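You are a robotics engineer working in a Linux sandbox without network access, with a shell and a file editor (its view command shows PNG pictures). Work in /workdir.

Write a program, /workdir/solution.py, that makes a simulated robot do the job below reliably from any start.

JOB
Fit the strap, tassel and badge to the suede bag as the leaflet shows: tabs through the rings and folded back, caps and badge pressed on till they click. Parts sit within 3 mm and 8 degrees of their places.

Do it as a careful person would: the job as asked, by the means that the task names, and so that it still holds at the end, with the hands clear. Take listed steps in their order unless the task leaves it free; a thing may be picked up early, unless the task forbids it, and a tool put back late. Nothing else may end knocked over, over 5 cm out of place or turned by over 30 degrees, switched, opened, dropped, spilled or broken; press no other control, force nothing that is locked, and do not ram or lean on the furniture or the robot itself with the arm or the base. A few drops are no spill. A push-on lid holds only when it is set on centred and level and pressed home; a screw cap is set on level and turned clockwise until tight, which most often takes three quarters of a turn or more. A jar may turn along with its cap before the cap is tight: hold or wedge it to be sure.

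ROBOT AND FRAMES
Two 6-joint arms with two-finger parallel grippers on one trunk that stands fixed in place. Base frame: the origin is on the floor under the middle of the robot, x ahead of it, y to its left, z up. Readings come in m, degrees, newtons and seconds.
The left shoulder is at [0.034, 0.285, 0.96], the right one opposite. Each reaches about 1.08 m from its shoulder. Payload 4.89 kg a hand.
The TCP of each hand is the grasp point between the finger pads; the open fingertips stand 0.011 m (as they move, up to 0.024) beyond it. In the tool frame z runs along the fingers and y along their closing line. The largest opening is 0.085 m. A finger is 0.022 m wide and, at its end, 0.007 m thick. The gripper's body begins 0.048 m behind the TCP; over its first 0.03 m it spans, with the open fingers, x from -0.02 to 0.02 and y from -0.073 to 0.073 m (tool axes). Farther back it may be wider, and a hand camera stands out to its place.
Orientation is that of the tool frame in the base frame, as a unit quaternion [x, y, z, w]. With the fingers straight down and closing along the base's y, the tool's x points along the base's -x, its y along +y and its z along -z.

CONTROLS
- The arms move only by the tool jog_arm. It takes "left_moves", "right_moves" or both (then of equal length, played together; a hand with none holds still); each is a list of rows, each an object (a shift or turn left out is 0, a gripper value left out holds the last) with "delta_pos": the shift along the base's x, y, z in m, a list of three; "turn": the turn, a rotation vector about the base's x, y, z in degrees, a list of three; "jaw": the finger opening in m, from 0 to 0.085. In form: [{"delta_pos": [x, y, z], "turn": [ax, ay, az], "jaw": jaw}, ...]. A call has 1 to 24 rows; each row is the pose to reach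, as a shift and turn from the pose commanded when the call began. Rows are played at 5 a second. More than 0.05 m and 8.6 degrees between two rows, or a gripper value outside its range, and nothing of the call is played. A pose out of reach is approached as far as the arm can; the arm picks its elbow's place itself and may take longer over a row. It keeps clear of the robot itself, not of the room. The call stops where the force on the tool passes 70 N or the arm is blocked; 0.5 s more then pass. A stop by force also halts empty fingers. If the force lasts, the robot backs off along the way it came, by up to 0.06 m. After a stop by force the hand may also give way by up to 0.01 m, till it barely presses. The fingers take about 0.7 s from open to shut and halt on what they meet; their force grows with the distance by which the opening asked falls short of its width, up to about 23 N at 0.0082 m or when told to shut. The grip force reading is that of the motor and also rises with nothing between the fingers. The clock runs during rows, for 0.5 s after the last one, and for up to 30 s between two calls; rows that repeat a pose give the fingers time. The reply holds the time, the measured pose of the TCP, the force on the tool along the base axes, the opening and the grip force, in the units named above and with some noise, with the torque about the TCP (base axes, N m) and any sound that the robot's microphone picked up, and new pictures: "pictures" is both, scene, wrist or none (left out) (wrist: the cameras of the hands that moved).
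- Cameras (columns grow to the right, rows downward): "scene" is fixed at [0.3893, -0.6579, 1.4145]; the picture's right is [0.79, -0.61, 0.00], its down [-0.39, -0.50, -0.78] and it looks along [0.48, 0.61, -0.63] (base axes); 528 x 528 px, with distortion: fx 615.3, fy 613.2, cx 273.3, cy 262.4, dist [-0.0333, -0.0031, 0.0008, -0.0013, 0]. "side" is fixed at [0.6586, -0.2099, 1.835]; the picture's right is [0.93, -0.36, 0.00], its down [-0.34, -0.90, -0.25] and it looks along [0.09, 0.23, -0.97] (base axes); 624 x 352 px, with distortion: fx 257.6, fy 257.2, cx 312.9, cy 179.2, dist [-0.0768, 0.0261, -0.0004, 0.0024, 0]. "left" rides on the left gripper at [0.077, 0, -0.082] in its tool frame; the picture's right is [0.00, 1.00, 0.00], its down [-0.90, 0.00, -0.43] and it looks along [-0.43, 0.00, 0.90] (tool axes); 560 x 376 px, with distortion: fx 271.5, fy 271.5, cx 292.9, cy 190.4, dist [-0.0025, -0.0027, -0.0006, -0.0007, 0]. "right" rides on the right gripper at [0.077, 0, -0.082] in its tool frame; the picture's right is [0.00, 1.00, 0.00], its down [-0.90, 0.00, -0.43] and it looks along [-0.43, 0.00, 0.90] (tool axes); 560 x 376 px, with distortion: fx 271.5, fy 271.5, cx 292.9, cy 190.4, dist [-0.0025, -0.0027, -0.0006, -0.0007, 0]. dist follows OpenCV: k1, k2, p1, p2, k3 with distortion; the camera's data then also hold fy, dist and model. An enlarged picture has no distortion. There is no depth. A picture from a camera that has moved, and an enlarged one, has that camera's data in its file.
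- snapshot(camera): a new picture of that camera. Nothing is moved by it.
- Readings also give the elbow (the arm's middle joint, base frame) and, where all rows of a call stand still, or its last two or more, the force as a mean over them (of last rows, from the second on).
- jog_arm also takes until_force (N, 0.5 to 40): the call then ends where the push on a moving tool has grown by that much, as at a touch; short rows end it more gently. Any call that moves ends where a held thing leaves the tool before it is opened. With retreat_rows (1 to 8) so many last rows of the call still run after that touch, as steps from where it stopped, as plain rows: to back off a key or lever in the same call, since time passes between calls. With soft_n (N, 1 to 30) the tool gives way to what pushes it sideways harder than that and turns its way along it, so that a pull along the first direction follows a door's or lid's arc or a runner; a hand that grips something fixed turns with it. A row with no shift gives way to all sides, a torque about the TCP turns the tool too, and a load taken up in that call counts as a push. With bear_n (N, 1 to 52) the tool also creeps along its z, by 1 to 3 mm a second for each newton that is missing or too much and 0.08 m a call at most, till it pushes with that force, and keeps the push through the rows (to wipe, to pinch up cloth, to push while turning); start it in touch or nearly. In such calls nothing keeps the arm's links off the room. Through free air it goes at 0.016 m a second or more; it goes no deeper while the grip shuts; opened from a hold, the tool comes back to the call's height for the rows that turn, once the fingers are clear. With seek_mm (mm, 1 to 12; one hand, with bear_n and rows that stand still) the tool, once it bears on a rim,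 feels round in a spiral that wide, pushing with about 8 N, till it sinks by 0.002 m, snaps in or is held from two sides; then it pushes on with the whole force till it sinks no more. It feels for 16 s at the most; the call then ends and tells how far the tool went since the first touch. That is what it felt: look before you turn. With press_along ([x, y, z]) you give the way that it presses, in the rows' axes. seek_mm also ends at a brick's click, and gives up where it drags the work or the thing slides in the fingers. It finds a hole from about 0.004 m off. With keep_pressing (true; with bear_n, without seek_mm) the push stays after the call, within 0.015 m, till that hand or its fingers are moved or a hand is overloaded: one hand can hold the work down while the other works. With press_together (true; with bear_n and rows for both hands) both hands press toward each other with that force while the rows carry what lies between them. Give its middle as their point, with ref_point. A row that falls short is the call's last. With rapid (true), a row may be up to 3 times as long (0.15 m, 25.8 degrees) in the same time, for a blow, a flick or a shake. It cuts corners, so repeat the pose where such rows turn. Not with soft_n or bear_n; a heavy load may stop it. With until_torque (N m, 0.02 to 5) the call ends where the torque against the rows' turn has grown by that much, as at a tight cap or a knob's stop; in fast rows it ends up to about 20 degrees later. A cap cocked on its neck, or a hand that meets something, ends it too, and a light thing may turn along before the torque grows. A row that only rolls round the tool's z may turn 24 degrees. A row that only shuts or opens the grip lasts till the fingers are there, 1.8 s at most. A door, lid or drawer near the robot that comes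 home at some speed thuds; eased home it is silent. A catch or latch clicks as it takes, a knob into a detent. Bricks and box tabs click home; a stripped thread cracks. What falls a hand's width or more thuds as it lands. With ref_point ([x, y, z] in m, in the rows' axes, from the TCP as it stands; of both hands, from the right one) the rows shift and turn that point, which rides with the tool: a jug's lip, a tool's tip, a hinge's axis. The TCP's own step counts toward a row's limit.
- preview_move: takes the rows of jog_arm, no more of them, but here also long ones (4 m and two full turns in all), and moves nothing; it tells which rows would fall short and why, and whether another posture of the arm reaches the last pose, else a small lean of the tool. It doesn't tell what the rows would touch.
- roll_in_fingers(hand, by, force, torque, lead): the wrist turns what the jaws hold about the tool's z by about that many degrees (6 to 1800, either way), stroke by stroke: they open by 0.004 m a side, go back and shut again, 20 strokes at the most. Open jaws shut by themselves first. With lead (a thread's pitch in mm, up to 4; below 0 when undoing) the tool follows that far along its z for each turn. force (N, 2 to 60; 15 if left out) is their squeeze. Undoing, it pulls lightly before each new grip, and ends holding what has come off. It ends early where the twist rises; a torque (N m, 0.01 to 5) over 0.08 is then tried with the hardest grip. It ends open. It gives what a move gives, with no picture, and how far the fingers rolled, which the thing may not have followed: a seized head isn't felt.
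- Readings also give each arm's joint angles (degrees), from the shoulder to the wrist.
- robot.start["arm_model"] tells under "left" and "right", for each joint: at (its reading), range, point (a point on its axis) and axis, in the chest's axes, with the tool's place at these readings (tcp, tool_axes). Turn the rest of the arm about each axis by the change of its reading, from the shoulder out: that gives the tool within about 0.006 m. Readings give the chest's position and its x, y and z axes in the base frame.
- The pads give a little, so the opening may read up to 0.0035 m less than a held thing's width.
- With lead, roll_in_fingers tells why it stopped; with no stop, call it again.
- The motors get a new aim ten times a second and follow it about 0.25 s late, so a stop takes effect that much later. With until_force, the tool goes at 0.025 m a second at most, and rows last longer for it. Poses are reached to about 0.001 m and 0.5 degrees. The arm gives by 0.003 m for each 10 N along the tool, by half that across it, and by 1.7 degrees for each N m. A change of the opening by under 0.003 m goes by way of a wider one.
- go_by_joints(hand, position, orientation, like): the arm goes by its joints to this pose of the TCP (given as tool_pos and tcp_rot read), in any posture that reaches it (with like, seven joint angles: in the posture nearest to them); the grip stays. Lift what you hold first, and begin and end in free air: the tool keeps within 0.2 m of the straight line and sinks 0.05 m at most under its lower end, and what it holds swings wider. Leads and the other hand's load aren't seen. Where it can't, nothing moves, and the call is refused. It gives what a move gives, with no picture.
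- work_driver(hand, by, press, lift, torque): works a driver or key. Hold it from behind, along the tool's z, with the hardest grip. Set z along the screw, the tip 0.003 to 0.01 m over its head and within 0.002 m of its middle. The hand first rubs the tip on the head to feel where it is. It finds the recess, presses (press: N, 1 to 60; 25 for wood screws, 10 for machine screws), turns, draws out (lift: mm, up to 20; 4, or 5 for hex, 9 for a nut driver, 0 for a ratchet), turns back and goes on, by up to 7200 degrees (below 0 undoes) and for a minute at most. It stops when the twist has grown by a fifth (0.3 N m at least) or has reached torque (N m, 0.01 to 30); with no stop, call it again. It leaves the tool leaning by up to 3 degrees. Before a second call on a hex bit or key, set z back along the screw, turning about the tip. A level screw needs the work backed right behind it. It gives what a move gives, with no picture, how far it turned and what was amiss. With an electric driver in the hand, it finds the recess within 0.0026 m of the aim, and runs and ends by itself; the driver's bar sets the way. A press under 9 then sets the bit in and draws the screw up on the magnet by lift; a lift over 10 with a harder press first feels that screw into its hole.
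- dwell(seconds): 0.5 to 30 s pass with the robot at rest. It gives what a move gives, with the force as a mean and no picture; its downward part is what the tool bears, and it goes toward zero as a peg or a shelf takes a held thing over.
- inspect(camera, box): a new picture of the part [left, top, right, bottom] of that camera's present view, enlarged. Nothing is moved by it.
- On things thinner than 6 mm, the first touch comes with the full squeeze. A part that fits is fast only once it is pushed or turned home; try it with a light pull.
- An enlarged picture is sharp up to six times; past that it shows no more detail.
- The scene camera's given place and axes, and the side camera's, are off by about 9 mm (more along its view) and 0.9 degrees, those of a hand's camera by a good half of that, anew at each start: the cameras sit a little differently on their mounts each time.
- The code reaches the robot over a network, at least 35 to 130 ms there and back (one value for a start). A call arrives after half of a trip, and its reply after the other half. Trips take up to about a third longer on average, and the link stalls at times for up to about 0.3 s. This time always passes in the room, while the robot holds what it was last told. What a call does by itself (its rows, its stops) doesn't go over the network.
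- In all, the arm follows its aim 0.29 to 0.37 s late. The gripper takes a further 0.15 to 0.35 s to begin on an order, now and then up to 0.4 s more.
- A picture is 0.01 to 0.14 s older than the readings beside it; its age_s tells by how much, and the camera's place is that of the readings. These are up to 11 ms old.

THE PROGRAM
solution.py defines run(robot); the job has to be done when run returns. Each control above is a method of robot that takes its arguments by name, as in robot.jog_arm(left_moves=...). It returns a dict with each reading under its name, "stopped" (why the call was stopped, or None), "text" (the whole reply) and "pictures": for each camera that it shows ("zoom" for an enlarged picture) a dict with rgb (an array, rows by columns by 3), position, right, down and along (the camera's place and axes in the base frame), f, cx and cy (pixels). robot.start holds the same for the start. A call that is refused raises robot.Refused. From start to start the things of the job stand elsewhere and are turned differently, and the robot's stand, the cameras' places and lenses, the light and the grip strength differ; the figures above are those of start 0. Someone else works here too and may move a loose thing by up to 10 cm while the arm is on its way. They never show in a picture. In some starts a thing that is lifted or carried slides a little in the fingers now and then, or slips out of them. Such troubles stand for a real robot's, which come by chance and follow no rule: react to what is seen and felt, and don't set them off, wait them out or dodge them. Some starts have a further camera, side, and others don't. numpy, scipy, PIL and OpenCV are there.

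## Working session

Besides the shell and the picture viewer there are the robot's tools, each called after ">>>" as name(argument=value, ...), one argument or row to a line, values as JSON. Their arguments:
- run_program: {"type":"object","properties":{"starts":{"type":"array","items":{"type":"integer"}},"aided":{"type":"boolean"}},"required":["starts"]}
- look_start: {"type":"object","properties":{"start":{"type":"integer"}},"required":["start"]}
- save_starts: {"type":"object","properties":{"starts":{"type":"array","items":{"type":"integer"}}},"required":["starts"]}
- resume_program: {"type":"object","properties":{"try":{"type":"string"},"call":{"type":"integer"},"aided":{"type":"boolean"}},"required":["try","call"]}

Start 0 reads:
t: 0.0
left_tool_pos: [0.5263, 0.1925, 1.0959]
left_tcp_rot: [0.0, 1.0, 0.0, 0.0]
left_contact_force: [-0.7, -0.2, -0.5]
left_ft_torque: [0.02, -0.01, 0.01]
left_width: 0.0852
left_gripper_force: 0.0
left_joint angles: [11.0, 1.6, 0.0, 95.3, 96.9, 90.0, 11.0]
left_elbow: [0.0694, 0.4101, 1.3828]
right_tool_pos: [0.5178, -0.2147, 1.0906]
right_tcp_rot: [0.001, 1.0, 0.0, 0.0]
right_contact_force: [-0.3, 0.0, 0.8]
right_ft_torque: [0.01, -0.01, 0.04]
right_width: 0.0852
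right_gripper_force: 0.0
right_joint angles: [8.7, -0.7, 0.0, 98.4, 97.7, 90.0, 8.7]
right_elbow: [0.0535, -0.4138, 1.3839]
chest position: [0.0, -0.0, 0.96]
chest axes: [[1.0, -0.0004, 0.0], [0.0004, 1.0, 0.0], [0.0, 0.0, 1.0]]
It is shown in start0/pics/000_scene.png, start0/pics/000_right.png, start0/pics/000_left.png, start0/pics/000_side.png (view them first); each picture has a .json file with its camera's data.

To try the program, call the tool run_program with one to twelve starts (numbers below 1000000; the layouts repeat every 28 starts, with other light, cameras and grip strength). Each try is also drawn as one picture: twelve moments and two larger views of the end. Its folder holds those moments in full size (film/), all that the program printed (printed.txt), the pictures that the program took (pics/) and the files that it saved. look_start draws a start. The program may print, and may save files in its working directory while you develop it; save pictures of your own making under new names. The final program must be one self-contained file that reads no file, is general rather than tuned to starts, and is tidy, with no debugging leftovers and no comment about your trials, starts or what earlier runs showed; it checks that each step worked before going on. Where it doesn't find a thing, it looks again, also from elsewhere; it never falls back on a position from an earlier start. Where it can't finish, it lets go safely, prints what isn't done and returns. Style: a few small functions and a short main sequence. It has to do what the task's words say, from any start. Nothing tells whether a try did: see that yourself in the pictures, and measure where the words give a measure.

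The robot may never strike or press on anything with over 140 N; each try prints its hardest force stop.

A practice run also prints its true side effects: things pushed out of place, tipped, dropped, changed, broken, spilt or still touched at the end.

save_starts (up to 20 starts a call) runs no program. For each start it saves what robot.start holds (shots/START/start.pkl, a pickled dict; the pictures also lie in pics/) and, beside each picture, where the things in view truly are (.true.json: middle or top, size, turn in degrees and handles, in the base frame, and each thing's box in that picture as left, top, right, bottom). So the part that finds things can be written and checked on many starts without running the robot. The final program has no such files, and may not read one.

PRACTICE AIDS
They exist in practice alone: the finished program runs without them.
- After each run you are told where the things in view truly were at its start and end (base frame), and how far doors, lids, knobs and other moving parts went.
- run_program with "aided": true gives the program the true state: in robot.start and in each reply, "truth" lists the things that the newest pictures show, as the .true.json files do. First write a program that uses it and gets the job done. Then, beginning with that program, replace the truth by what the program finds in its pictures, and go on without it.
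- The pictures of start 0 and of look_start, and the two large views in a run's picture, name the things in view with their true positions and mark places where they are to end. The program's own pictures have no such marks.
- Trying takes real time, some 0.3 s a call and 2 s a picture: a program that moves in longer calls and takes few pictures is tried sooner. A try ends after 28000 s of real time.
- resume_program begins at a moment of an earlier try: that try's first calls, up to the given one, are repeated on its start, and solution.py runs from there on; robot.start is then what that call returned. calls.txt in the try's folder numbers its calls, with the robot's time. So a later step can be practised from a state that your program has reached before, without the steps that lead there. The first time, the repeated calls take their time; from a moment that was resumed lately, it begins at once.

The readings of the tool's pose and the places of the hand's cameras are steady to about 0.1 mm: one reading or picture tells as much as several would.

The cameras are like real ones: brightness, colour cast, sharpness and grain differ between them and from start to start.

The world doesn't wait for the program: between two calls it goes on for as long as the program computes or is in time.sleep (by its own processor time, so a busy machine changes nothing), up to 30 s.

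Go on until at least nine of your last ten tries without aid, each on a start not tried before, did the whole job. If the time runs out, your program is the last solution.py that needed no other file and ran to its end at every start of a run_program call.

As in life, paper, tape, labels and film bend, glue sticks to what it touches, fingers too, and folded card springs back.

```bash
cd /workdir; ls -laR . | head -60; cat start0/pics/*.json; nproc; free -g
```

```text
.:
total 16
drwxr-xr-x  4 agent agent 4096 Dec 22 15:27 .
drwxr-xr-x 22 root  root  4096 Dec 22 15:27 ..
drwxr-xr-x  2 agent agent 4096 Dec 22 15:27 pics
drwxr-xr-x  3 agent agent 4096 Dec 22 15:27 start0

./pics:
total 8
drwxr-xr-x 2 agent agent 4096 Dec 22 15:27 .
drwxr-xr-x 4 agent agent 4096 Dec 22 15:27 ..

./start0:
total 12
drwxr-xr-x 3 agent agent 4096 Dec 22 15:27 .
drwxr-xr-x 4 agent agent 4096 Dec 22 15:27 ..
drwxr-xr-x 2 agent agent 4096 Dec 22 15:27 pics

./start0/pics:
total 1208
drwxr-xr-x 2 agent agent   4096 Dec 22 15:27 .
drwxr-xr-x 3 agent agent   4096 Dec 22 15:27 ..
-rw-r--r-- 1 agent agent    272 Jan  1  1970 000_left.json
-rw-r--r-- 1 agent agent 271979 Jan  1  1970 000_left.png
-rw-r--r-- 1 agent agent    277 Jan  1  1970 000_right.json
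-rw-r--r-- 1 agent agent 251226 Jan  1  1970 000_right.png
-rw-r--r-- 1 agent agent    278 Jan  1  1970 000_scene.json
-rw-r--r-- 1 agent agent 392043 Jan  1  1970 000_scene.png
-rw-r--r-- 1 agent agent    276 Jan  1  1970 000_side.json
-rw-r--r-- 1 agent agent 287631 Jan  1  1970 000_side.png
{"position": [0.4501, 0.1926, 1.177], "right": [0.0008, 1.0, 0.0007], "down": [0.903, -0.001, 0.4296], "along": [0.4296, 0.0003, -0.903], "f": 271.5, "cx": 292.9, "cy": 190.4, "fy": 271.5, "dist": [-0.0025, -0.0027, -0.0006, -0.0007, 0], "model": "radial", "age_s": 0.042}{"position": [0.4411, -0.2147, 1.1718], "right": [0.0008, 1.0, 0.0013], "down": [0.9027, -0.0013, 0.4303], "along": [0.4303, 0.0008, -0.9027], "f": 271.5, "cx": 292.9, "cy": 190.4, "fy": 271.5, "dist": [-0.0025, -0.0027, -0.0006, -0.0007, 0], "model": "radial", "age_s": 0.043}{"position": [0.3893, -0.6579, 1.4145], "right": [0.7888, -0.6147, 0.0], "down": [-0.3867, -0.4962, -0.7774], "along": [0.4778, 0.6132, -0.629], "f": 615.3, "cx": 273.3, "cy": 262.4, "fy": 613.2, "dist": [-0.0333, -0.0031, 0.0008, -0.0013, 0], "model": "radial", "age_s": 0.082}{"position": [0.6586, -0.2099, 1.835], "right": [0.9345, -0.356, 0.0], "down": [-0.3446, -0.9048, -0.2503], "along": [0.0891, 0.2339, -0.9682], "f": 257.6, "cx": 312.9, "cy": 179.2, "fy": 257.2, "dist": [-0.0768, 0.0261, -0.0004, 0.0024, 0], "model": "radial", "age_s": 0.063}2
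               total        used        free      shared  buff/cache   available
Mem:               3           0           3           0           0           3
Swap:              0           0           0
```

View /workdir/start0/pics/000_scene.png

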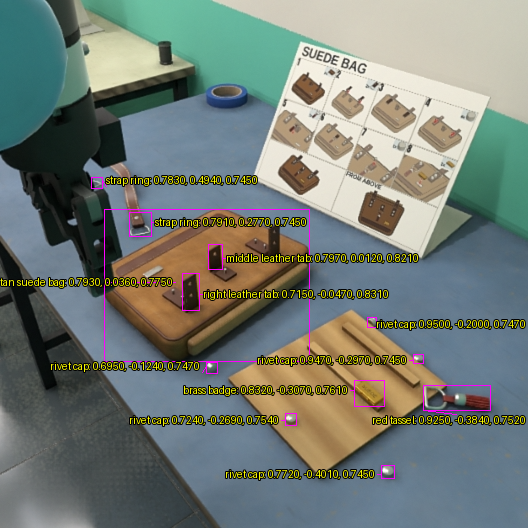

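View /workdir/start0/pics/000_right.png

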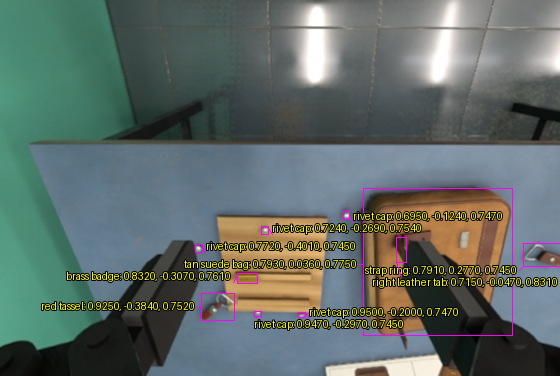

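View /workdir/start0/pics/000_left.png

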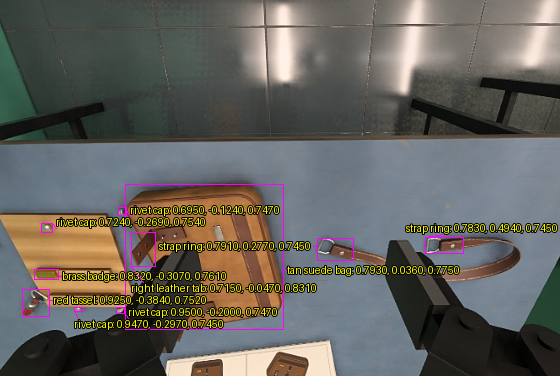

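View /workdir/start0/pics/000_side.png

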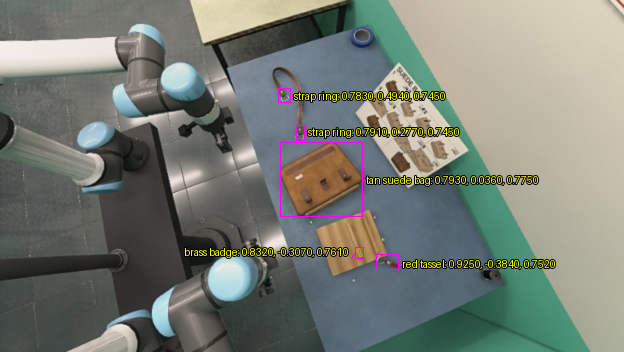

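>>> save_starts(
  starts=[0,1,2,3,4,5,6,7,8,9,10,11,12,13],
)

```text
shots/0: start.pkl, pics/000_scene.true.json, pics/000_right.true.json, pics/000_left.true.json, pics/000_side.true.json
shots/1: start.pkl, pics/000_scene.true.json, pics/000_right.true.json, pics/000_left.true.json, pics/000_side.true.json
shots/2: start.pkl, pics/000_scene.true.json, pics/000_right.true.json, pics/000_left.true.json, pics/000_side.true.json
shots/3: start.pkl, pics/000_scene.true.json, pics/000_right.true.json, pics/000_left.true.json, pics/000_side.true.json
shots/4: start.pkl, pics/000_scene.true.json, pics/000_right.true.json, pics/000_left.true.json, pics/000_side.true.json
shots/5: start.pkl, pics/000_scene.true.json, pics/000_right.true.json, pics/000_left.true.json, pics/000_side.true.json
shots/6: start.pkl, pics/000_scene.true.json, pics/000_right.true.json, pics/000_left.true.json, pics/000_side.true.json
shots/7: start.pkl, pics/000_scene.true.json, pics/000_right.true.json, pics/000_left.true.json, pics/000_side.true.json
shots/8: start.pkl, pics/000_scene.true.json, pics/000_right.true.json, pics/000_left.true.json, pics/000_side.true.json
shots/9: start.pkl, pics/000_scene.true.json, pics/000_right.true.json, pics/000_left.true.json, pics/000_side.true.json
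shots/10: start.pkl, pics/000_scene.true.json, pics/000_right.true.json, pics/000_left.true.json, pics/000_side.true.json
shots/11: start.pkl, pics/000_scene.true.json, pics/000_right.true.json, pics/000_left.true.json, pics/000_side.true.json
shots/12: start.pkl, pics/000_scene.true.json, pics/000_right.true.json, pics/000_left.true.json, pics/000_side.true.json
shots/13: start.pkl, pics/000_scene.true.json, pics/000_right.true.json, pics/000_left.true.json, pics/000_side.true.json
```

```bash
cd /workdir; cat > solution.py <<'E'
import numpy as np, pickle
from PIL import Image
def run(robot):
    s=robot.start
    for k,v in s.items():
        if k!='pictures': print(k, v)
    for i,b in enumerate([[250,30,500,280],[280,50,380,150],[370,65,480,175],[260,95,360,195],[350,120,470,240],[330,170,430,270],[100,180,320,380],[330,340,500,480],[150,230,260,330]]):
        r=robot.inspect(camera='scene',box=b)
        print({k:v for k,v in r.items() if k!='pictures'})
        print({k:(v if k!='rgb' else v.shape) for k,v in r['pictures']['zoom'].items()})
E
```

```text
(no output)
```

>>> run_program(
  starts=[0],
  aided=true,
)

```text
start 0: the program ran to its end; ended at 1 s after 9 calls; force stops 0; side effects: none; picture: runs/002_start0/film.png
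truly, at the start (base frame, m): tan suede bag middle [0.793, 0.036, 0.775], turned -171.0 degrees; red tassel middle [0.925, -0.384, 0.752], turned -135.0 degrees; strap ring middle [0.783, 0.494, 0.745], turned 6.0 degrees; strap ring middle [0.791, 0.277, 0.745], turned -19.0 degrees; rivet cap middle [0.724, -0.269, 0.754], turned 6.0 degrees; rivet cap middle [0.772, -0.401, 0.745], turned -120.0 degrees; rivet cap middle [0.95, -0.2, 0.747], turned -92.0 degrees; rivet cap middle [0.947, -0.297, 0.745], turned -61.0 degrees; rivet cap middle [0.695, -0.124, 0.747], turned -175.0 degrees; brass badge middle [0.832, -0.307, 0.761], turned -91.0 degrees; right leather tab middle [0.715, -0.047, 0.831], turned to 0.0 degrees (shut 90.0, open 0.0); middle leather tab middle [0.797, 0.012, 0.821], turned to -0.0 degrees (shut 90.0, open 0.0)
truly, at the end (base frame, m): tan suede bag middle [0.793, 0.036, 0.775], turned -171.0 degrees; red tassel middle [0.925, -0.384, 0.752], turned -135.0 degrees; strap ring middle [0.783, 0.494, 0.745], turned 6.0 degrees; strap ring middle [0.791, 0.277, 0.745], turned -19.0 degrees; rivet cap middle [0.724, -0.269, 0.754], turned 6.0 degrees; rivet cap middle [0.772, -0.401, 0.745], turned -120.0 degrees; rivet cap middle [0.95, -0.2, 0.747], turned -92.0 degrees; rivet cap middle [0.947, -0.297, 0.745], turned -61.0 degrees; rivet cap middle [0.695, -0.124, 0.747], turned -175.0 degrees; brass badge middle [0.832, -0.307, 0.761], turned -91.0 degrees; right leather tab middle [0.715, -0.047, 0.831], turned to 0.0 degrees (shut 90.0, open 0.0); middle leather tab middle [0.797, 0.012, 0.821], turned to -0.0 degrees (shut 90.0, open 0.0)
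truly, parts that move: right leather tab turns from 90 (shut) to 0 (open) degrees: 0 at the start, 0 to 0 on the way, 0 at the end; middle leather tab turns from 90 (shut) to 0 (open) degrees: -0 at the start, -0 to -0 on the way, -0 at the end
.012, 0.803], 'now': -0.0, 'shut_open': [90.0, 0.0]}]}
{'position': array([ 0.3893, -0.6579,  1.4145]), 'right': array([ 0.7888, -0.6147,  0.    ]), 'down': array([-0.3867, -0.4962, -0.7774]), 'along': array([ 0.4778,  0.6132, -0.629 ]), 'f': 1885.0, 'cx': -174.0, 'cy': -192.9, 'age_s': 0.105, 'rgb': (528, 528, 3)}
{'stopped': None, 'text': '4.80 times; it has an f, cx and cy of its own', '4.80 times; it has an f, cx and cy of its own': '', 'truth': [{'name': 'tan suede bag', 'centre': [0.793, 0.036, 0.775], 'size': [0.31, 0.229, 0.07], 'yaw': -171.0, 'tilt': 0, 'foot_top_z': [0.74, 0.809]}, {'name': 'red tassel', 'centre': [0.925, -0.384, 0.752], 'size': [0.04, 0.087, 0.016], 'yaw': -135.0, 'tilt': 9, 'foot_top_z': [0.737, 0.768]}, {'name': 'strap ring', 'centre': [0.783, 0.494, 0.745], 'size': [0.04, 0.068, 0.012], 'yaw': 6.0, 'tilt': 0, 'foot_top_z': [0.739, 0.751]}, {'name': 'strap ring', 'centre': [0.791, 0.277, 0.745], 'size': [0.04, 0.068, 0.012], 'yaw': -19.0, 'tilt': 0, 'foot_top_z': [0.739, 0.751]}, {'name': 'rivet cap', 'centre': [0.724, -0.269, 0.754], 'size': [0.014, 0.014, 0.01], 'yaw': 6.0, 'tilt': 0, 'foot_top_z': [0.749, 0.759]}, {'name': 'rivet cap', 'centre': [0.772, -0.401, 0.745], 'size': [0.014, 0.014, 0.01], 'yaw': -120.0, 'tilt': 0, 'foot_top_z': [0.74, 0.75]}, {'name': 'rivet cap', 'centre': [0.95, -0.2, 0.747], 'size': [0.014, 0.014, 0.01], 'yaw': -92.0, 'tilt': 85, 'foot_top_z': [0.737, 0.756]}, {'name': 'rivet cap', 'centre': [0.947, -0.297, 0.745], 'size': [0.014, 0.014, 0.01], 'yaw': -61.0, 'tilt': 0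, 'foot_top_z': [0.74, 0.75]}, {'name': 'rivet cap', 'centre': [0.695, -0.124, 0.747], 'size': [0.014, 0.014, 0.01], 'yaw': -175.0, 'tilt': 87, 'foot_top_z': [0.737, 0.756]}, {'name': 'brass badge', 'centre': [0.832, -0.307, 0.761], 'size': [0.038, 0.018, 0.007], 'yaw': -91.0, 'tilt': 0, 'foot_top_z': [0.758, 0.765]}, {'name': 'right leather tab', 'centre': [0.715, -0.047, 0.831], 'moves': 'turns', 'axis': [-0.99, -0.15, 0.0], 'pivot': [0.715, -0.047, 0.803], 'now': 0.0, 'shut_open': [90.0, 0.0]}, {'name': 'middle leather tab', 'centre': [0.797, 0.012, 0.821], 'moves': 'turns', 'axis': [0.99, 0.15, 0.0], 'pivot': [0.797, 0.012, 0.803], 'now': -0.0, 'shut_open': [90.0, 0.0]}]}
{'position': array([ 0.3893, -0.6579,  1.4145]), 'right': array([ 0.7888, -0.6147,  0.    ]), 'down': array([-0.3867, -0.4962, -0.7774]), 'along': array([ 0.4778,  0.6132, -0.629 ]), 'f': 2951.6, 'cx': 591.7, 'cy': 179.1, 'age_s': 0.098, 'rgb': (528, 528, 3)}
```

```bash
cd /workdir; ls runs/002_start0 runs/002_start0/*/; head -c 7000 runs/002_start0/printed.txt; cat shots/0/pics/000_scene.true.json; ls shots/0/pics; python3 -c "import cv2,scipy,numpy,sys;print(cv2.__version__,scipy.__version__,numpy.__version__,sys.version)"; pip list 2>/dev/null
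```

```text
runs/002_start0:
calls.txt
film
film.png
pics
printed.txt
solution.py

runs/002_start0/film/:
00_0s.png
01_0s.png
02_0s.png
03_0s.png
04_0s.png
05_0s.png
06_1s.png
07_1s.png
08_1s.png
09_1s.png
10_1s.png
11_1s.png

runs/002_start0/pics/:
000_left.json
000_left.png
000_right.json
000_right.png
000_scene.json
000_scene.png
000_side.json
000_side.png
001_zoom.json
001_zoom.png
002_zoom.json
002_zoom.png
003_zoom.json
003_zoom.png
004_zoom.json
004_zoom.png
005_zoom.json
005_zoom.png
006_zoom.json
006_zoom.png
007_zoom.json
007_zoom.png
008_zoom.json
008_zoom.png
009_zoom.json
009_zoom.png
stopped None
text t: 0.0
left_tool_pos: [0.5263, 0.1925, 1.0959]
left_tcp_rot: [0.0, 1.0, 0.0, 0.0]
left_contact_force: [-0.7, -0.2, -0.5]
left_ft_torque: [0.02, -0.01, 0.01]
left_width: 0.0852
left_gripper_force: 0.0
left_joint angles: [11.0, 1.6, 0.0, 95.3, 96.9, 90.0, 11.0]
left_elbow: [0.0694, 0.4101, 1.3828]
right_tool_pos: [0.5178, -0.2147, 1.0906]
right_tcp_rot: [0.001, 1.0, 0.0, 0.0]
right_contact_force: [-0.3, 0.0, 0.8]
right_ft_torque: [0.01, -0.01, 0.04]
right_width: 0.0852
right_gripper_force: 0.0
right_joint angles: [8.7, -0.7, 0.0, 98.4, 97.7, 90.0, 8.7]
right_elbow: [0.0535, -0.4138, 1.3839]
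chest position: [0.0, -0.0, 0.96]
chest axes: [[1.0, -0.0004, 0.0], [0.0004, 1.0, 0.0], [0.0, 0.0, 1.0]]
t 0.0
left_tool_pos [0.5263, 0.1925, 1.0959]
left_tcp_rot [0.0, 1.0, 0.0, 0.0]
left_contact_force [-0.7, -0.2, -0.5]
left_ft_torque [0.02, -0.01, 0.01]
left_width 0.0852
left_gripper_force 0.0
left_joint angles [11.0, 1.6, 0.0, 95.3, 96.9, 90.0, 11.0]
left_elbow [0.0694, 0.4101, 1.3828]
right_tool_pos [0.5178, -0.2147, 1.0906]
right_tcp_rot [0.001, 1.0, 0.0, 0.0]
right_contact_force [-0.3, 0.0, 0.8]
right_ft_torque [0.01, -0.01, 0.04]
right_width 0.0852
right_gripper_force 0.0
right_joint angles [8.7, -0.7, 0.0, 98.4, 97.7, 90.0, 8.7]
right_elbow [0.0535, -0.4138, 1.3839]
chest position [0.0, -0.0, 0.96]
chest axes [[1.0, -0.0004, 0.0], [0.0004, 1.0, 0.0], [0.0, 0.0, 1.0]]
truth [{'name': 'tan suede bag', 'centre': [0.793, 0.036, 0.775], 'size': [0.31, 0.229, 0.07], 'yaw': -171.0, 'tilt': 0, 'foot_top_z': [0.74, 0.809]}, {'name': 'red tassel', 'centre': [0.925, -0.384, 0.752], 'size': [0.04, 0.087, 0.016], 'yaw': -135.0, 'tilt': 9, 'foot_top_z': [0.737, 0.768]}, {'name': 'strap ring', 'centre': [0.783, 0.494, 0.745], 'size': [0.04, 0.068, 0.012], 'yaw': 6.0, 'tilt': 0, 'foot_top_z': [0.739, 0.751]}, {'name': 'strap ring', 'centre': [0.791, 0.277, 0.745], 'size': [0.04, 0.068, 0.012], 'yaw': -19.0, 'tilt': 0, 'foot_top_z': [0.739, 0.751]}, {'name': 'rivet cap', 'centre': [0.724, -0.269, 0.754], 'size': [0.014, 0.014, 0.01], 'yaw': 6.0, 'tilt': 0, 'foot_top_z': [0.749, 0.759]}, {'name': 'rivet cap', 'centre': [0.772, -0.401, 0.745], 'size': [0.014, 0.014, 0.01], 'yaw': -120.0, 'tilt': 0, 'foot_top_z': [0.74, 0.75]}, {'name': 'rivet cap', 'centre': [0.95, -0.2, 0.747], 'size': [0.014, 0.014, 0.01], 'yaw': -92.0, 'tilt': 85, 'foot_top_z': [0.737, 0.756]}, {'name': 'rivet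 cap', 'centre': [0.947, -0.297, 0.745], 'size': [0.014, 0.014, 0.01], 'yaw': -61.0, 'tilt': 0, 'foot_top_z': [0.74, 0.75]}, {'name': 'rivet cap', 'centre': [0.695, -0.124, 0.747], 'size': [0.014, 0.014, 0.01], 'yaw': -175.0, 'tilt': 87, 'foot_top_z': [0.737, 0.756]}, {'name': 'brass badge', 'centre': [0.832, -0.307, 0.761], 'size': [0.038, 0.018, 0.007], 'yaw': -91.0, 'tilt': 0, 'foot_top_z': [0.758, 0.765]}, {'name': 'right leather tab', 'centre': [0.715, -0.047, 0.831], 'moves': 'turns', 'axis': [-0.99, -0.15, 0.0], 'pivot': [0.715, -0.047, 0.803], 'now': 0.0, 'shut_open': [90.0, 0.0]}, {'name': 'middle leather tab', 'centre': [0.797, 0.012, 0.821], 'moves': 'turns', 'axis': [0.99, 0.15, 0.0], 'pivot': [0.797, 0.012, 0.803], 'now': -0.0, 'shut_open': [90.0, 0.0]}]
arm_model {'left': {'at': [11.0, 1.61, 0.0, 95.26, 96.87, 90.0, 10.98], 'range': [[-170.0, 170.0], [-95.0, 112.0], [0.0, 0.0], [2.0, 164.0], [-66.0, 273.0], [-170.0, 170.0], [-175.0, 175.0]], 'point': [[0.06, 0.42, 0.0], [0.0337, 0.2845, 0.0], [0.0337, 0.2845, 0.0], [0.0704, 0.4108, 0.4248], [0.4524, 0.3366, 0.3779], [0.4282, 0.2119, 0.3779], [0.5264, 0.1928, 0.2779]], 'axis': [[0.0, 0.0, -1.0], [0.1908, 0.9816, 0.0], [0.0, 0.0, 0.0], [0.1908, 0.9816, 0.0], [-0.1908, -0.9816, 0.0], [0.9816, -0.1908, 0.0], [0.0, 0.0, 1.0]], 'slides': [False, False, False, False, False, False, False], 'tcp': [0.5263, 0.1928, 0.1359], 'tool_axes': [[-1.0, 0.0005, 0.0], [0.0005, 1.0, 0.0], [0.0, 0.0, -1.0]]}, 'right': {'at': [8.66, -0.7, 0.0, 98.37, 97.71, 89.97, 8.69], 'range': [[-170.0, 170.0], [-95.0, 112.0], [0.0, 0.0], [2.0, 164.0], [-66.0, 273.0], [-170.0, 170.0], [-175.0, 175.0]], 'point': [[0.06, -0.42, 0.0], [0.0392, -0.2836, 0.0], [0.0392, -0.2836, 0.0], [0.0538, -0.4139, 0.425], [0.4379, -0.3554, 0.3726], [0.4188, -0.2298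, 0.3726], [0.5177, -0.2147, 0.2726]], 'axis': [[0.0, 0.0, 1.0], [-0.1505, 0.9886, 0.0], [0.0, 0.0, 0.0], [-0.1505, 0.9886, 0.0], [0.1505, -0.9886, 0.0], [-0.9886, -0.1505, -0.0005], [0.0005, 0.0006, -1.0]], 'slides': [False, False, False, False, False, False, False], 'tcp': [0.5178, -0.2146, 0.1306], 'tool_axes': [[-1.0, 0.0006, -0.0005], [0.0006, 1.0, 0.0006], [0.0005, 0.0006, -1.0]]}}
{'stopped': None, 'text': '2.08 times; it has an f, cx and cy of its own', '2.08 times; it has an f, cx and cy of its own': '', 'truth': [{'name': 'tan suede bag', 'centre': [0.793, 0.036, 0.775], 'size': [0.31, 0.229, 0.07], 'yaw': -171.0, 'tilt': 0, 'foot_top_z': [0.74, 0.809]}, {'name': 'red tassel', 'centre': [0.925, -0.384, 0.752], 'size': [0.04, 0.087, 0.016], 'yaw': -135.0, 'tilt': 9, 'foot_top_z': [0.737, 0.768]}, {'name': 'strap ring', 'centre': [0.783, 0.494, 0.745], 'size': [0.04, 0.068, 0.012], 'yaw': 6.0, 'tilt': 0, 'foot_top_z': [0.739, 0.751]}, {'name': 'strap ring', 'centre': [0.791, 0.277, 0.745], 'size': [0.04, 0.068, 0.012], 'yaw': -19.0, 'tilt': 0, 'foot_top_z': [0.739, 0.751]}, {'name': 'rivet cap', 'centre': [0.724, -0.269, 0.754], 'size': [0.014, 0.014, 0.01], 'yaw': 6.0, 'tilt': 0, 'foot_top_z': [0.749, 0.759]}, {'name': 'rivet cap', 'centre': [0.772, -0.401, 0.745], 'size': [0.014, 0.014, 0.01], 'yaw': -120.0, 'tilt': 0, 'foot_top_z': [0.74, 0.75]}, {'name': 'rivet cap', 'centre': [0.95, -0.2, 0.747], 'size': [0.014, 0.014, 0.01], 'yaw': -92.0, 'tilt': 85, 'foot_top_z': [0.737, 0.756]}, {'name': 'rivet cap', 'centre': [0.947, -0.297, 0.745], 'size': [0.014, 0.014, 0.01], 'yaw': -61.0, 'tilt': 0, 'foot_top_z': [0.74, 0.75]}, {'name': 'rivet cap', 'centre': [0.695, -0.124, 0.747], 'size': [0.014, 0.014, 0.01], 'yaw': -175.0, 'tilt': 87, 'foot_top_z': [0.737, 0.756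]}, {'name': 'brass badge', 'centre': [0.832, -0.307, 0.761], 'size': [0.038, 0.018, 0.007], 'yaw': -91.0, 'tilt': 0, 'foot_top_z': [0.758, 0.765]}, {'name': 'right leather tab', 'centre': [0.715, -0.047, 0.831], 'moves': 'turns', 'axis': [-0.99, -0.15, 0.0], 'pivot': [0.715, -0.047, 0.803], 'now': 0.0, 'shut_open': [90.0, 0.0]}, {'name': 'middle leather tab', 'centre': [0.797, 0.012, 0.821], 'moves': 'turns', 'axis': [0.99, 0.15, 0.0], 'pivot': [0.797, 0.012, 0.803], 'now': -0.0, 'shut_open': [90.0, 0.0]}]}
{'position': array([ 0.3893, -0.6579,  1.4145]), 'right': array([ 0.7888, -0.6147,  0.    ]), 'down': array([-0.3867, -0.4962, -0.7774]), 'along': array([ 0.4778,  0.6132, -0.629 ]), 'f': 1280.2, 'cx': 49.3, 'cy': 491.0, 'age_s': 0.075, 'rgb': (528, 528, 3)}
{'stopped': None, 'text': '5.20 times; it has an f, cx and cy of its own', '5.20 times; it has an f, cx and cy of its own': '', 'truth': [{'name': 'tan suede bag', 'centre': [0.793, 0.036, 0.775], 'size': [0.{"time_s": 0.0, "things": [{"name": "tan suede bag", "centre": [0.793, 0.036, 0.775], "size": [0.31, 0.229, 0.07], "yaw": -171.0, "tilt": 0, "foot_top_z": [0.74, 0.809], "box": [104, 209, 309, 361]}, {"name": "red tassel", "centre": [0.925, -0.384, 0.752], "size": [0.04, 0.087, 0.016], "yaw": -135.0, "tilt": 9, "foot_top_z": [0.737, 0.768], "box": [423, 385, 490, 410]}, {"name": "strap ring", "centre": [0.783, 0.494, 0.745], "size": [0.04, 0.068, 0.012], "yaw": 6.0, "tilt": 0, "foot_top_z": [0.739, 0.751], "box": [91, 177, 102, 188]}, {"name": "strap ring", "centre": [0.791, 0.277, 0.745], "size": [0.04, 0.068, 0.012], "yaw": -19.0, "tilt": 0, "foot_top_z": [0.739, 0.751], "box": [129, 212, 151, 236]}, {"name": "rivet cap", "centre": [0.724, -0.269, 0.754], "size": [0.014, 0.014, 0.01], "yaw": 6.0, "tilt": 0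, "foot_top_z": [0.749, 0.759], "box": [285, 413, 296, 425]}, {"name": "rivet cap", "centre": [0.772, -0.401, 0.745], "size": [0.014, 0.014, 0.01], "yaw": -120.0, "tilt": 0, "foot_top_z": [0.74, 0.75], "box": [381, 465, 394, 478]}, {"name": "rivet cap", "centre": [0.95, -0.2, 0.747], "size": [0.014, 0.014, 0.01], "yaw": -92.0, "tilt": 85, "foot_top_z": [0.737, 0.756], "box": [367, 317, 376, 327]}, {"name": "rivet cap", "centre": [0.947, -0.297, 0.745], "size": [0.014, 0.014, 0.01], "yaw": -61.0, "tilt": 0, "foot_top_z": [0.74, 0.75], "box": [413, 354, 423, 363]}, {"name": "rivet cap", "centre": [0.695, -0.124, 0.747], "size": [0.014, 0.014, 0.01], "yaw": -175.0, "tilt": 87, "foot_top_z": [0.737, 0.756], "box": [206, 362, 217, 373]}, {"name": "brass badge", "centre": [0.832, -0.307, 0.761], "size": [0.038, 0.018, 0.007], "yaw": -91.0, "tilt": 0, "foot_top_z": [0.758, 0.765], "box": [354, 380, 384, 406]}, {"name": "right leather tab", "centre": [0.715, -0.047, 0.831], "moves": "turns", "axis": [-0.99, -0.15, 0.0], "pivot": [0.715, -0.047, 0.803], "now": 0.0, "shut_open": [90.0, 0.0], "box": [182, 273, 199, 310]}, {"name": "middle leather tab", "centre": [0.797, 0.012, 0.821], "moves": "turns", "axis": [0.99, 0.15, 0.0], "pivot": [0.797, 0.012, 0.803], "now": -0.0, "shut_open": [90.0, 0.0], "box": [208, 244, 222, 269]}]}000_left.json
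000_left.png
000_left.true.json
000_right.json
000_right.png
000_right.true.json
000_scene.json
000_scene.png
000_scene.true.json
000_side.json
000_side.png
000_side.true.json
4.12.0 1.16.1 2.3.5 3.13.15 (main, Aug  5 2026, 12:25:43) [GCC 15.3.0]
```

View /workdir/runs/002_start0/film.png

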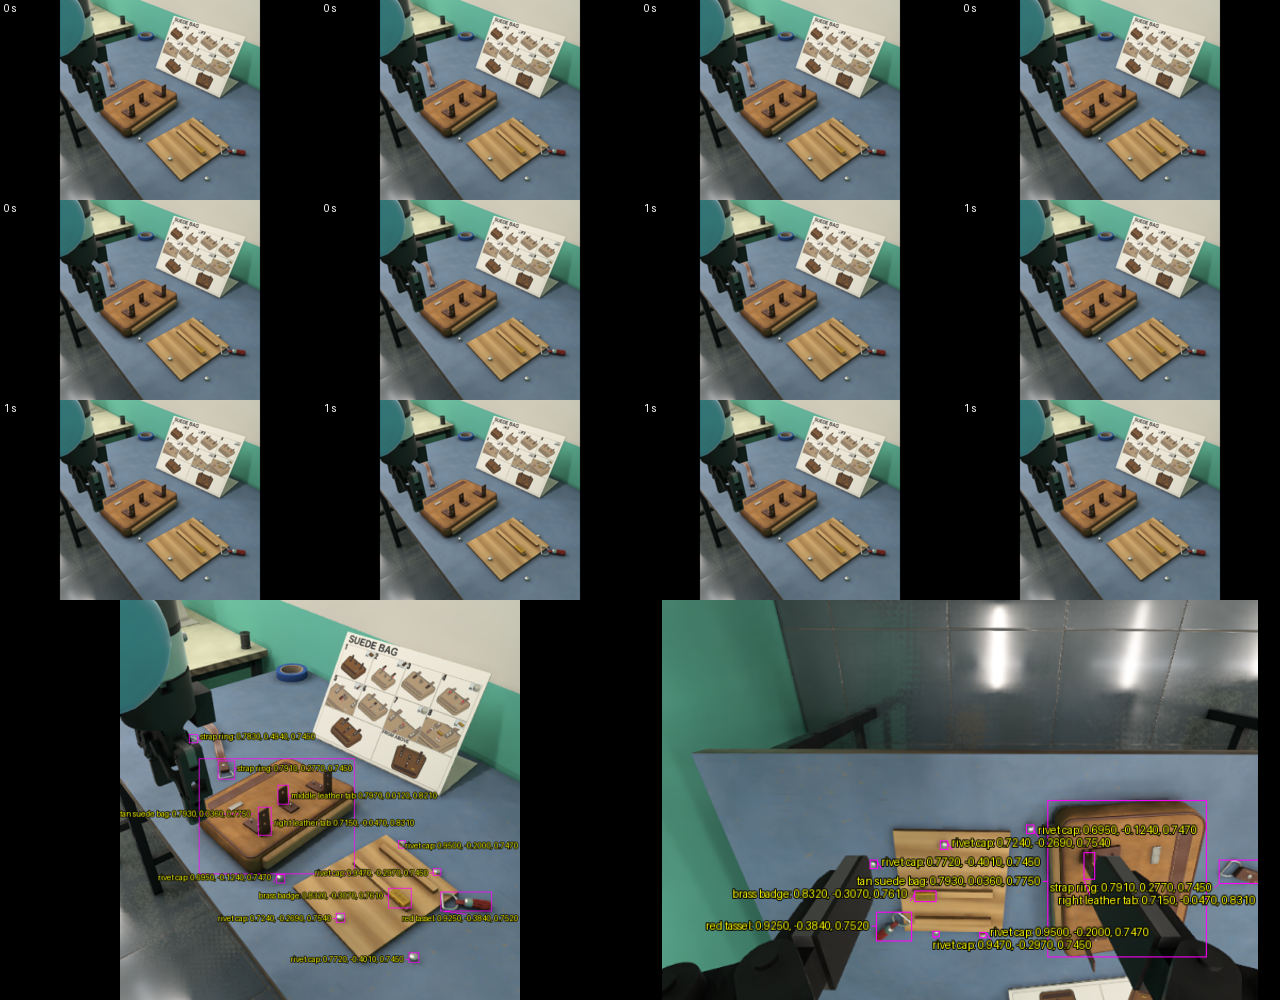

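```bash
cd /workdir; mkdir -p dev v; cat > dev/mont.py <<'E'
import sys
from PIL import Image, ImageDraw
def mont(files,out,cols=3,scale=1.0,label=True):
    ims=[Image.open(f).convert('RGB') if isinstance(f,str) else Image.fromarray(f) for f in files]
    w=int(max(i.width for i in ims)*scale);h=int(max(i.height for i in ims)*scale)
    rows=(len(ims)+cols-1)//cols
    M=Image.new('RGB',(w*cols,h*rows))
    for k,i in enumerate(ims):
        i=i.resize((int(i.width*scale),int(i.height*scale)),Image.LANCZOS)
        if label and isinstance(files[k],str): ImageDraw.Draw(i).text((3,3),'/'.join(files[k].split('/')[-3:]),fill=(255,255,0))
        M.paste(i,((k%cols)*w,(k//cols)*h))
    M.save(out)
if __name__=='__main__':
    mont(sys.argv[4:],sys.argv[1],int(sys.argv[2]),float(sys.argv[3]))
E
python3 dev/mont.py v/a.png 3 1 runs/002_start0/pics/00[1-6]_zoom.png;python3 dev/mont.py v/b.png 3 1 runs/002_start0/pics/00[7-9]_zoom.png; python3 dev/mont.py v/c.png 4 0.8 shots/{1,2,3,4,5,6,7,8,9,10,11,12}/pics/000_scene.png
```

```text
(no output)
```

View /workdir/v/a.png

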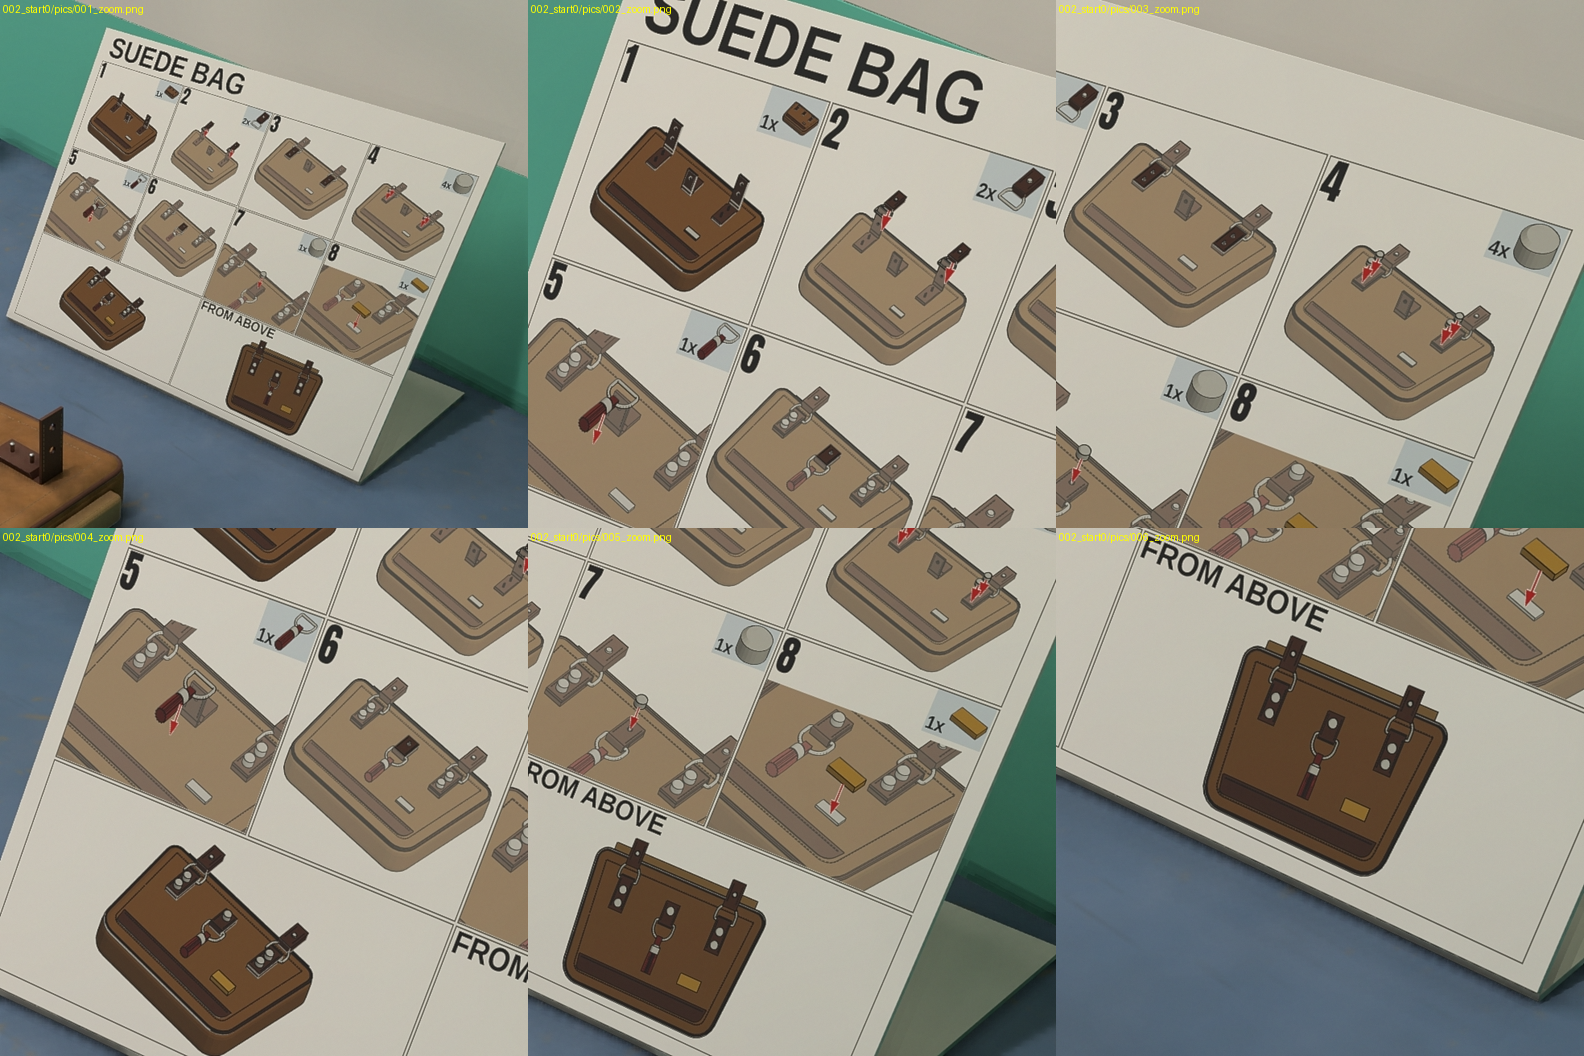

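View /workdir/v/b.png

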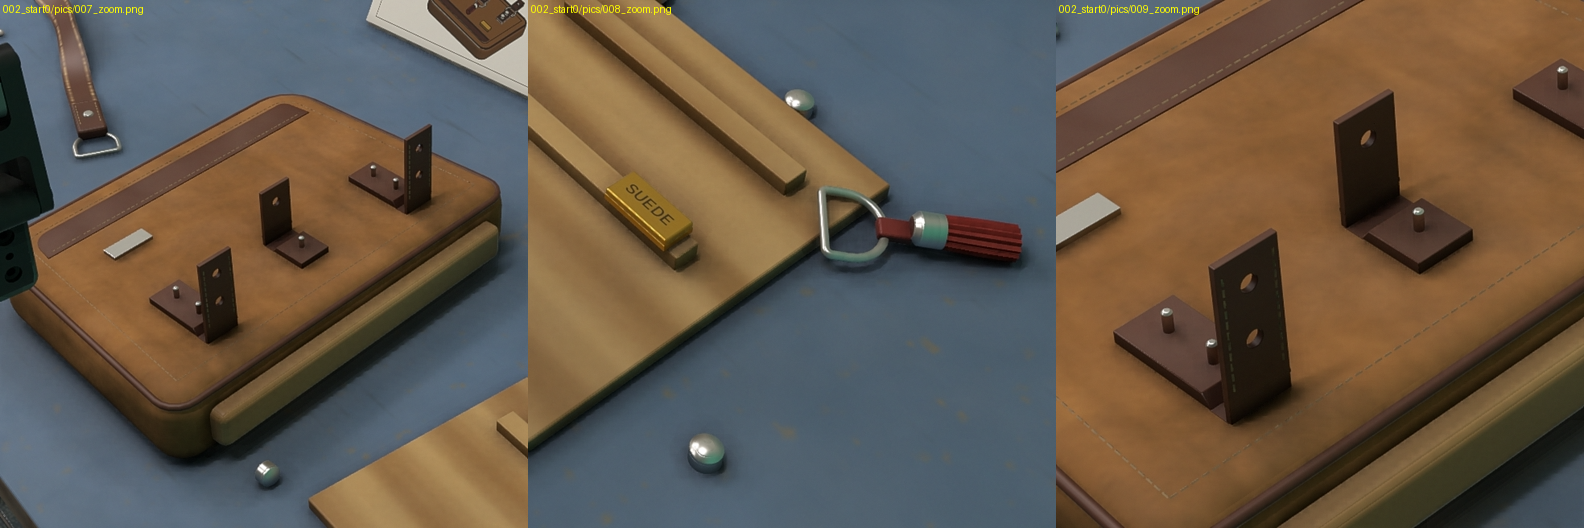

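View /workdir/v/c.png

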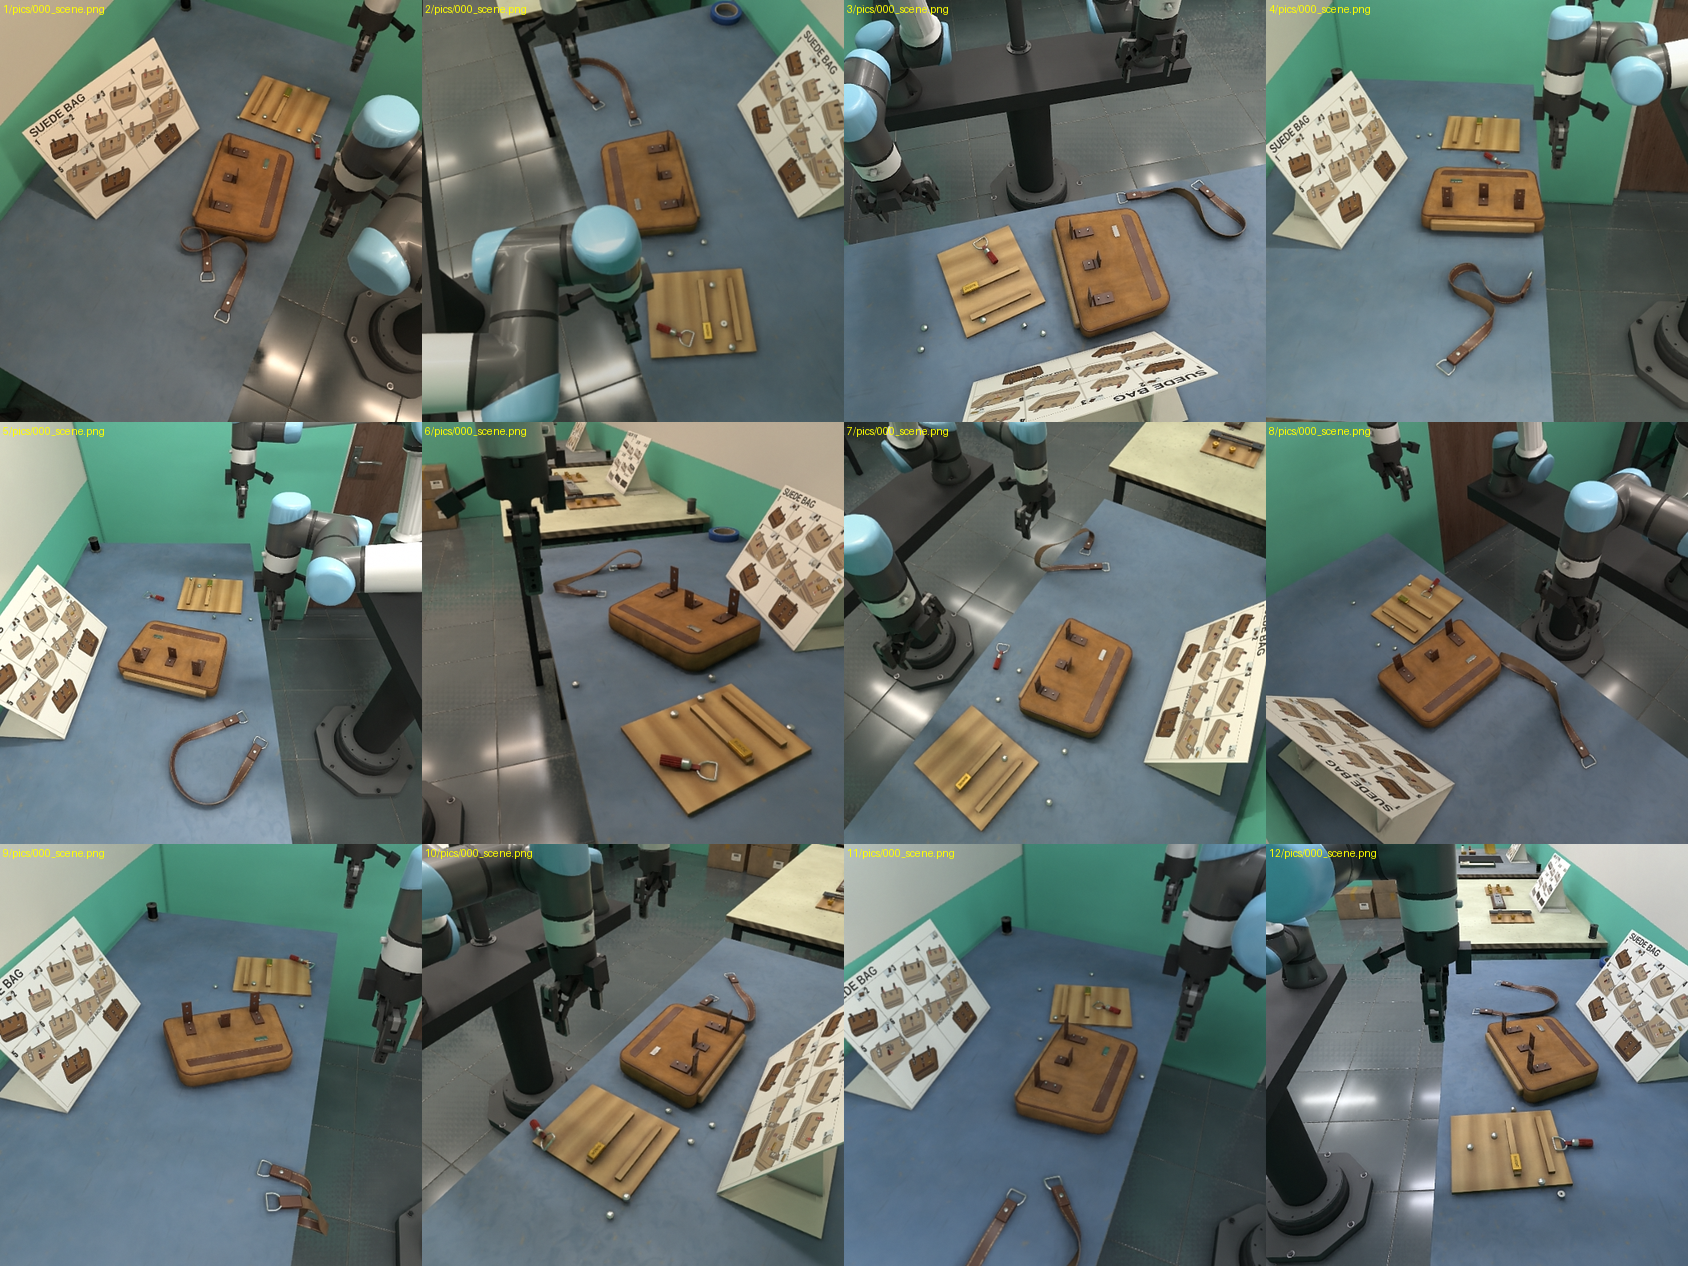

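```bash
cd /workdir; cat > dev/tab.py <<'E'
import pickle,sys,json,glob
for s in map(int,sys.argv[1:]):
    d=pickle.load(open(f'shots/{s}/start.pkl','rb'))
    T={}
    for f in glob.glob(f'shots/{s}/pics/*.true.json'):
        for t in json.load(open(f))['things']: T[(t['name'],tuple(t['centre']))]=t
    print('==',s,list(d['pictures']),d['left_tool_pos'],d['right_tool_pos'],d['chest position'])
    o=[]
    for k in sorted(T):
        t=T[k]
        if 'tab' in t['name']: continue
        o.append(f"{t['name'].split()[-1]} {t['centre'][0]:.3f},{t['centre'][1]:.3f},{t['centre'][2]:.3f} y{t.get('yaw'):.0f} t{t.get('tilt')}")
    print(' | '.join(o))
E
python3 dev/tab.py $(seq 0 13)
```

```text
== 0 ['scene', 'right', 'left', 'side'] [0.5263, 0.1925, 1.0959] [0.5178, -0.2147, 1.0906] [0.0, -0.0, 0.96]
badge 0.832,-0.307,0.761 y-91 t0 | tassel 0.925,-0.384,0.752 y-135 t9 | cap 0.695,-0.124,0.747 y-175 t87 | cap 0.724,-0.269,0.754 y6 t0 | cap 0.772,-0.401,0.745 y-120 t0 | cap 0.947,-0.297,0.745 y-61 t0 | cap 0.950,-0.200,0.747 y-92 t85 | ring 0.783,0.494,0.745 y6 t0 | ring 0.791,0.277,0.745 y-19 t0 | bag 0.793,0.036,0.775 y-171 t0
== 1 ['scene', 'right', 'left', 'side'] [0.543, 0.1396, 1.0265] [0.6113, -0.3326, 1.0071] [0.0001, -0.0001, 0.96]Traceback (most recent call last):
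  File "/workdir/dev/tab.py", line 12, in <module>
    o.append(f"{t['name'].split()[-1]} {t['centre'][0]:.3f},{t['centre'][1]:.3f},{t['centre'][2]:.3f} y{t.get('yaw'):.0f} t{t.get('tilt')}")
                                                                                                       ^^^^^^^^^^^^^^^^^^
TypeError: unsupported format string passed to NoneType.__format__
```

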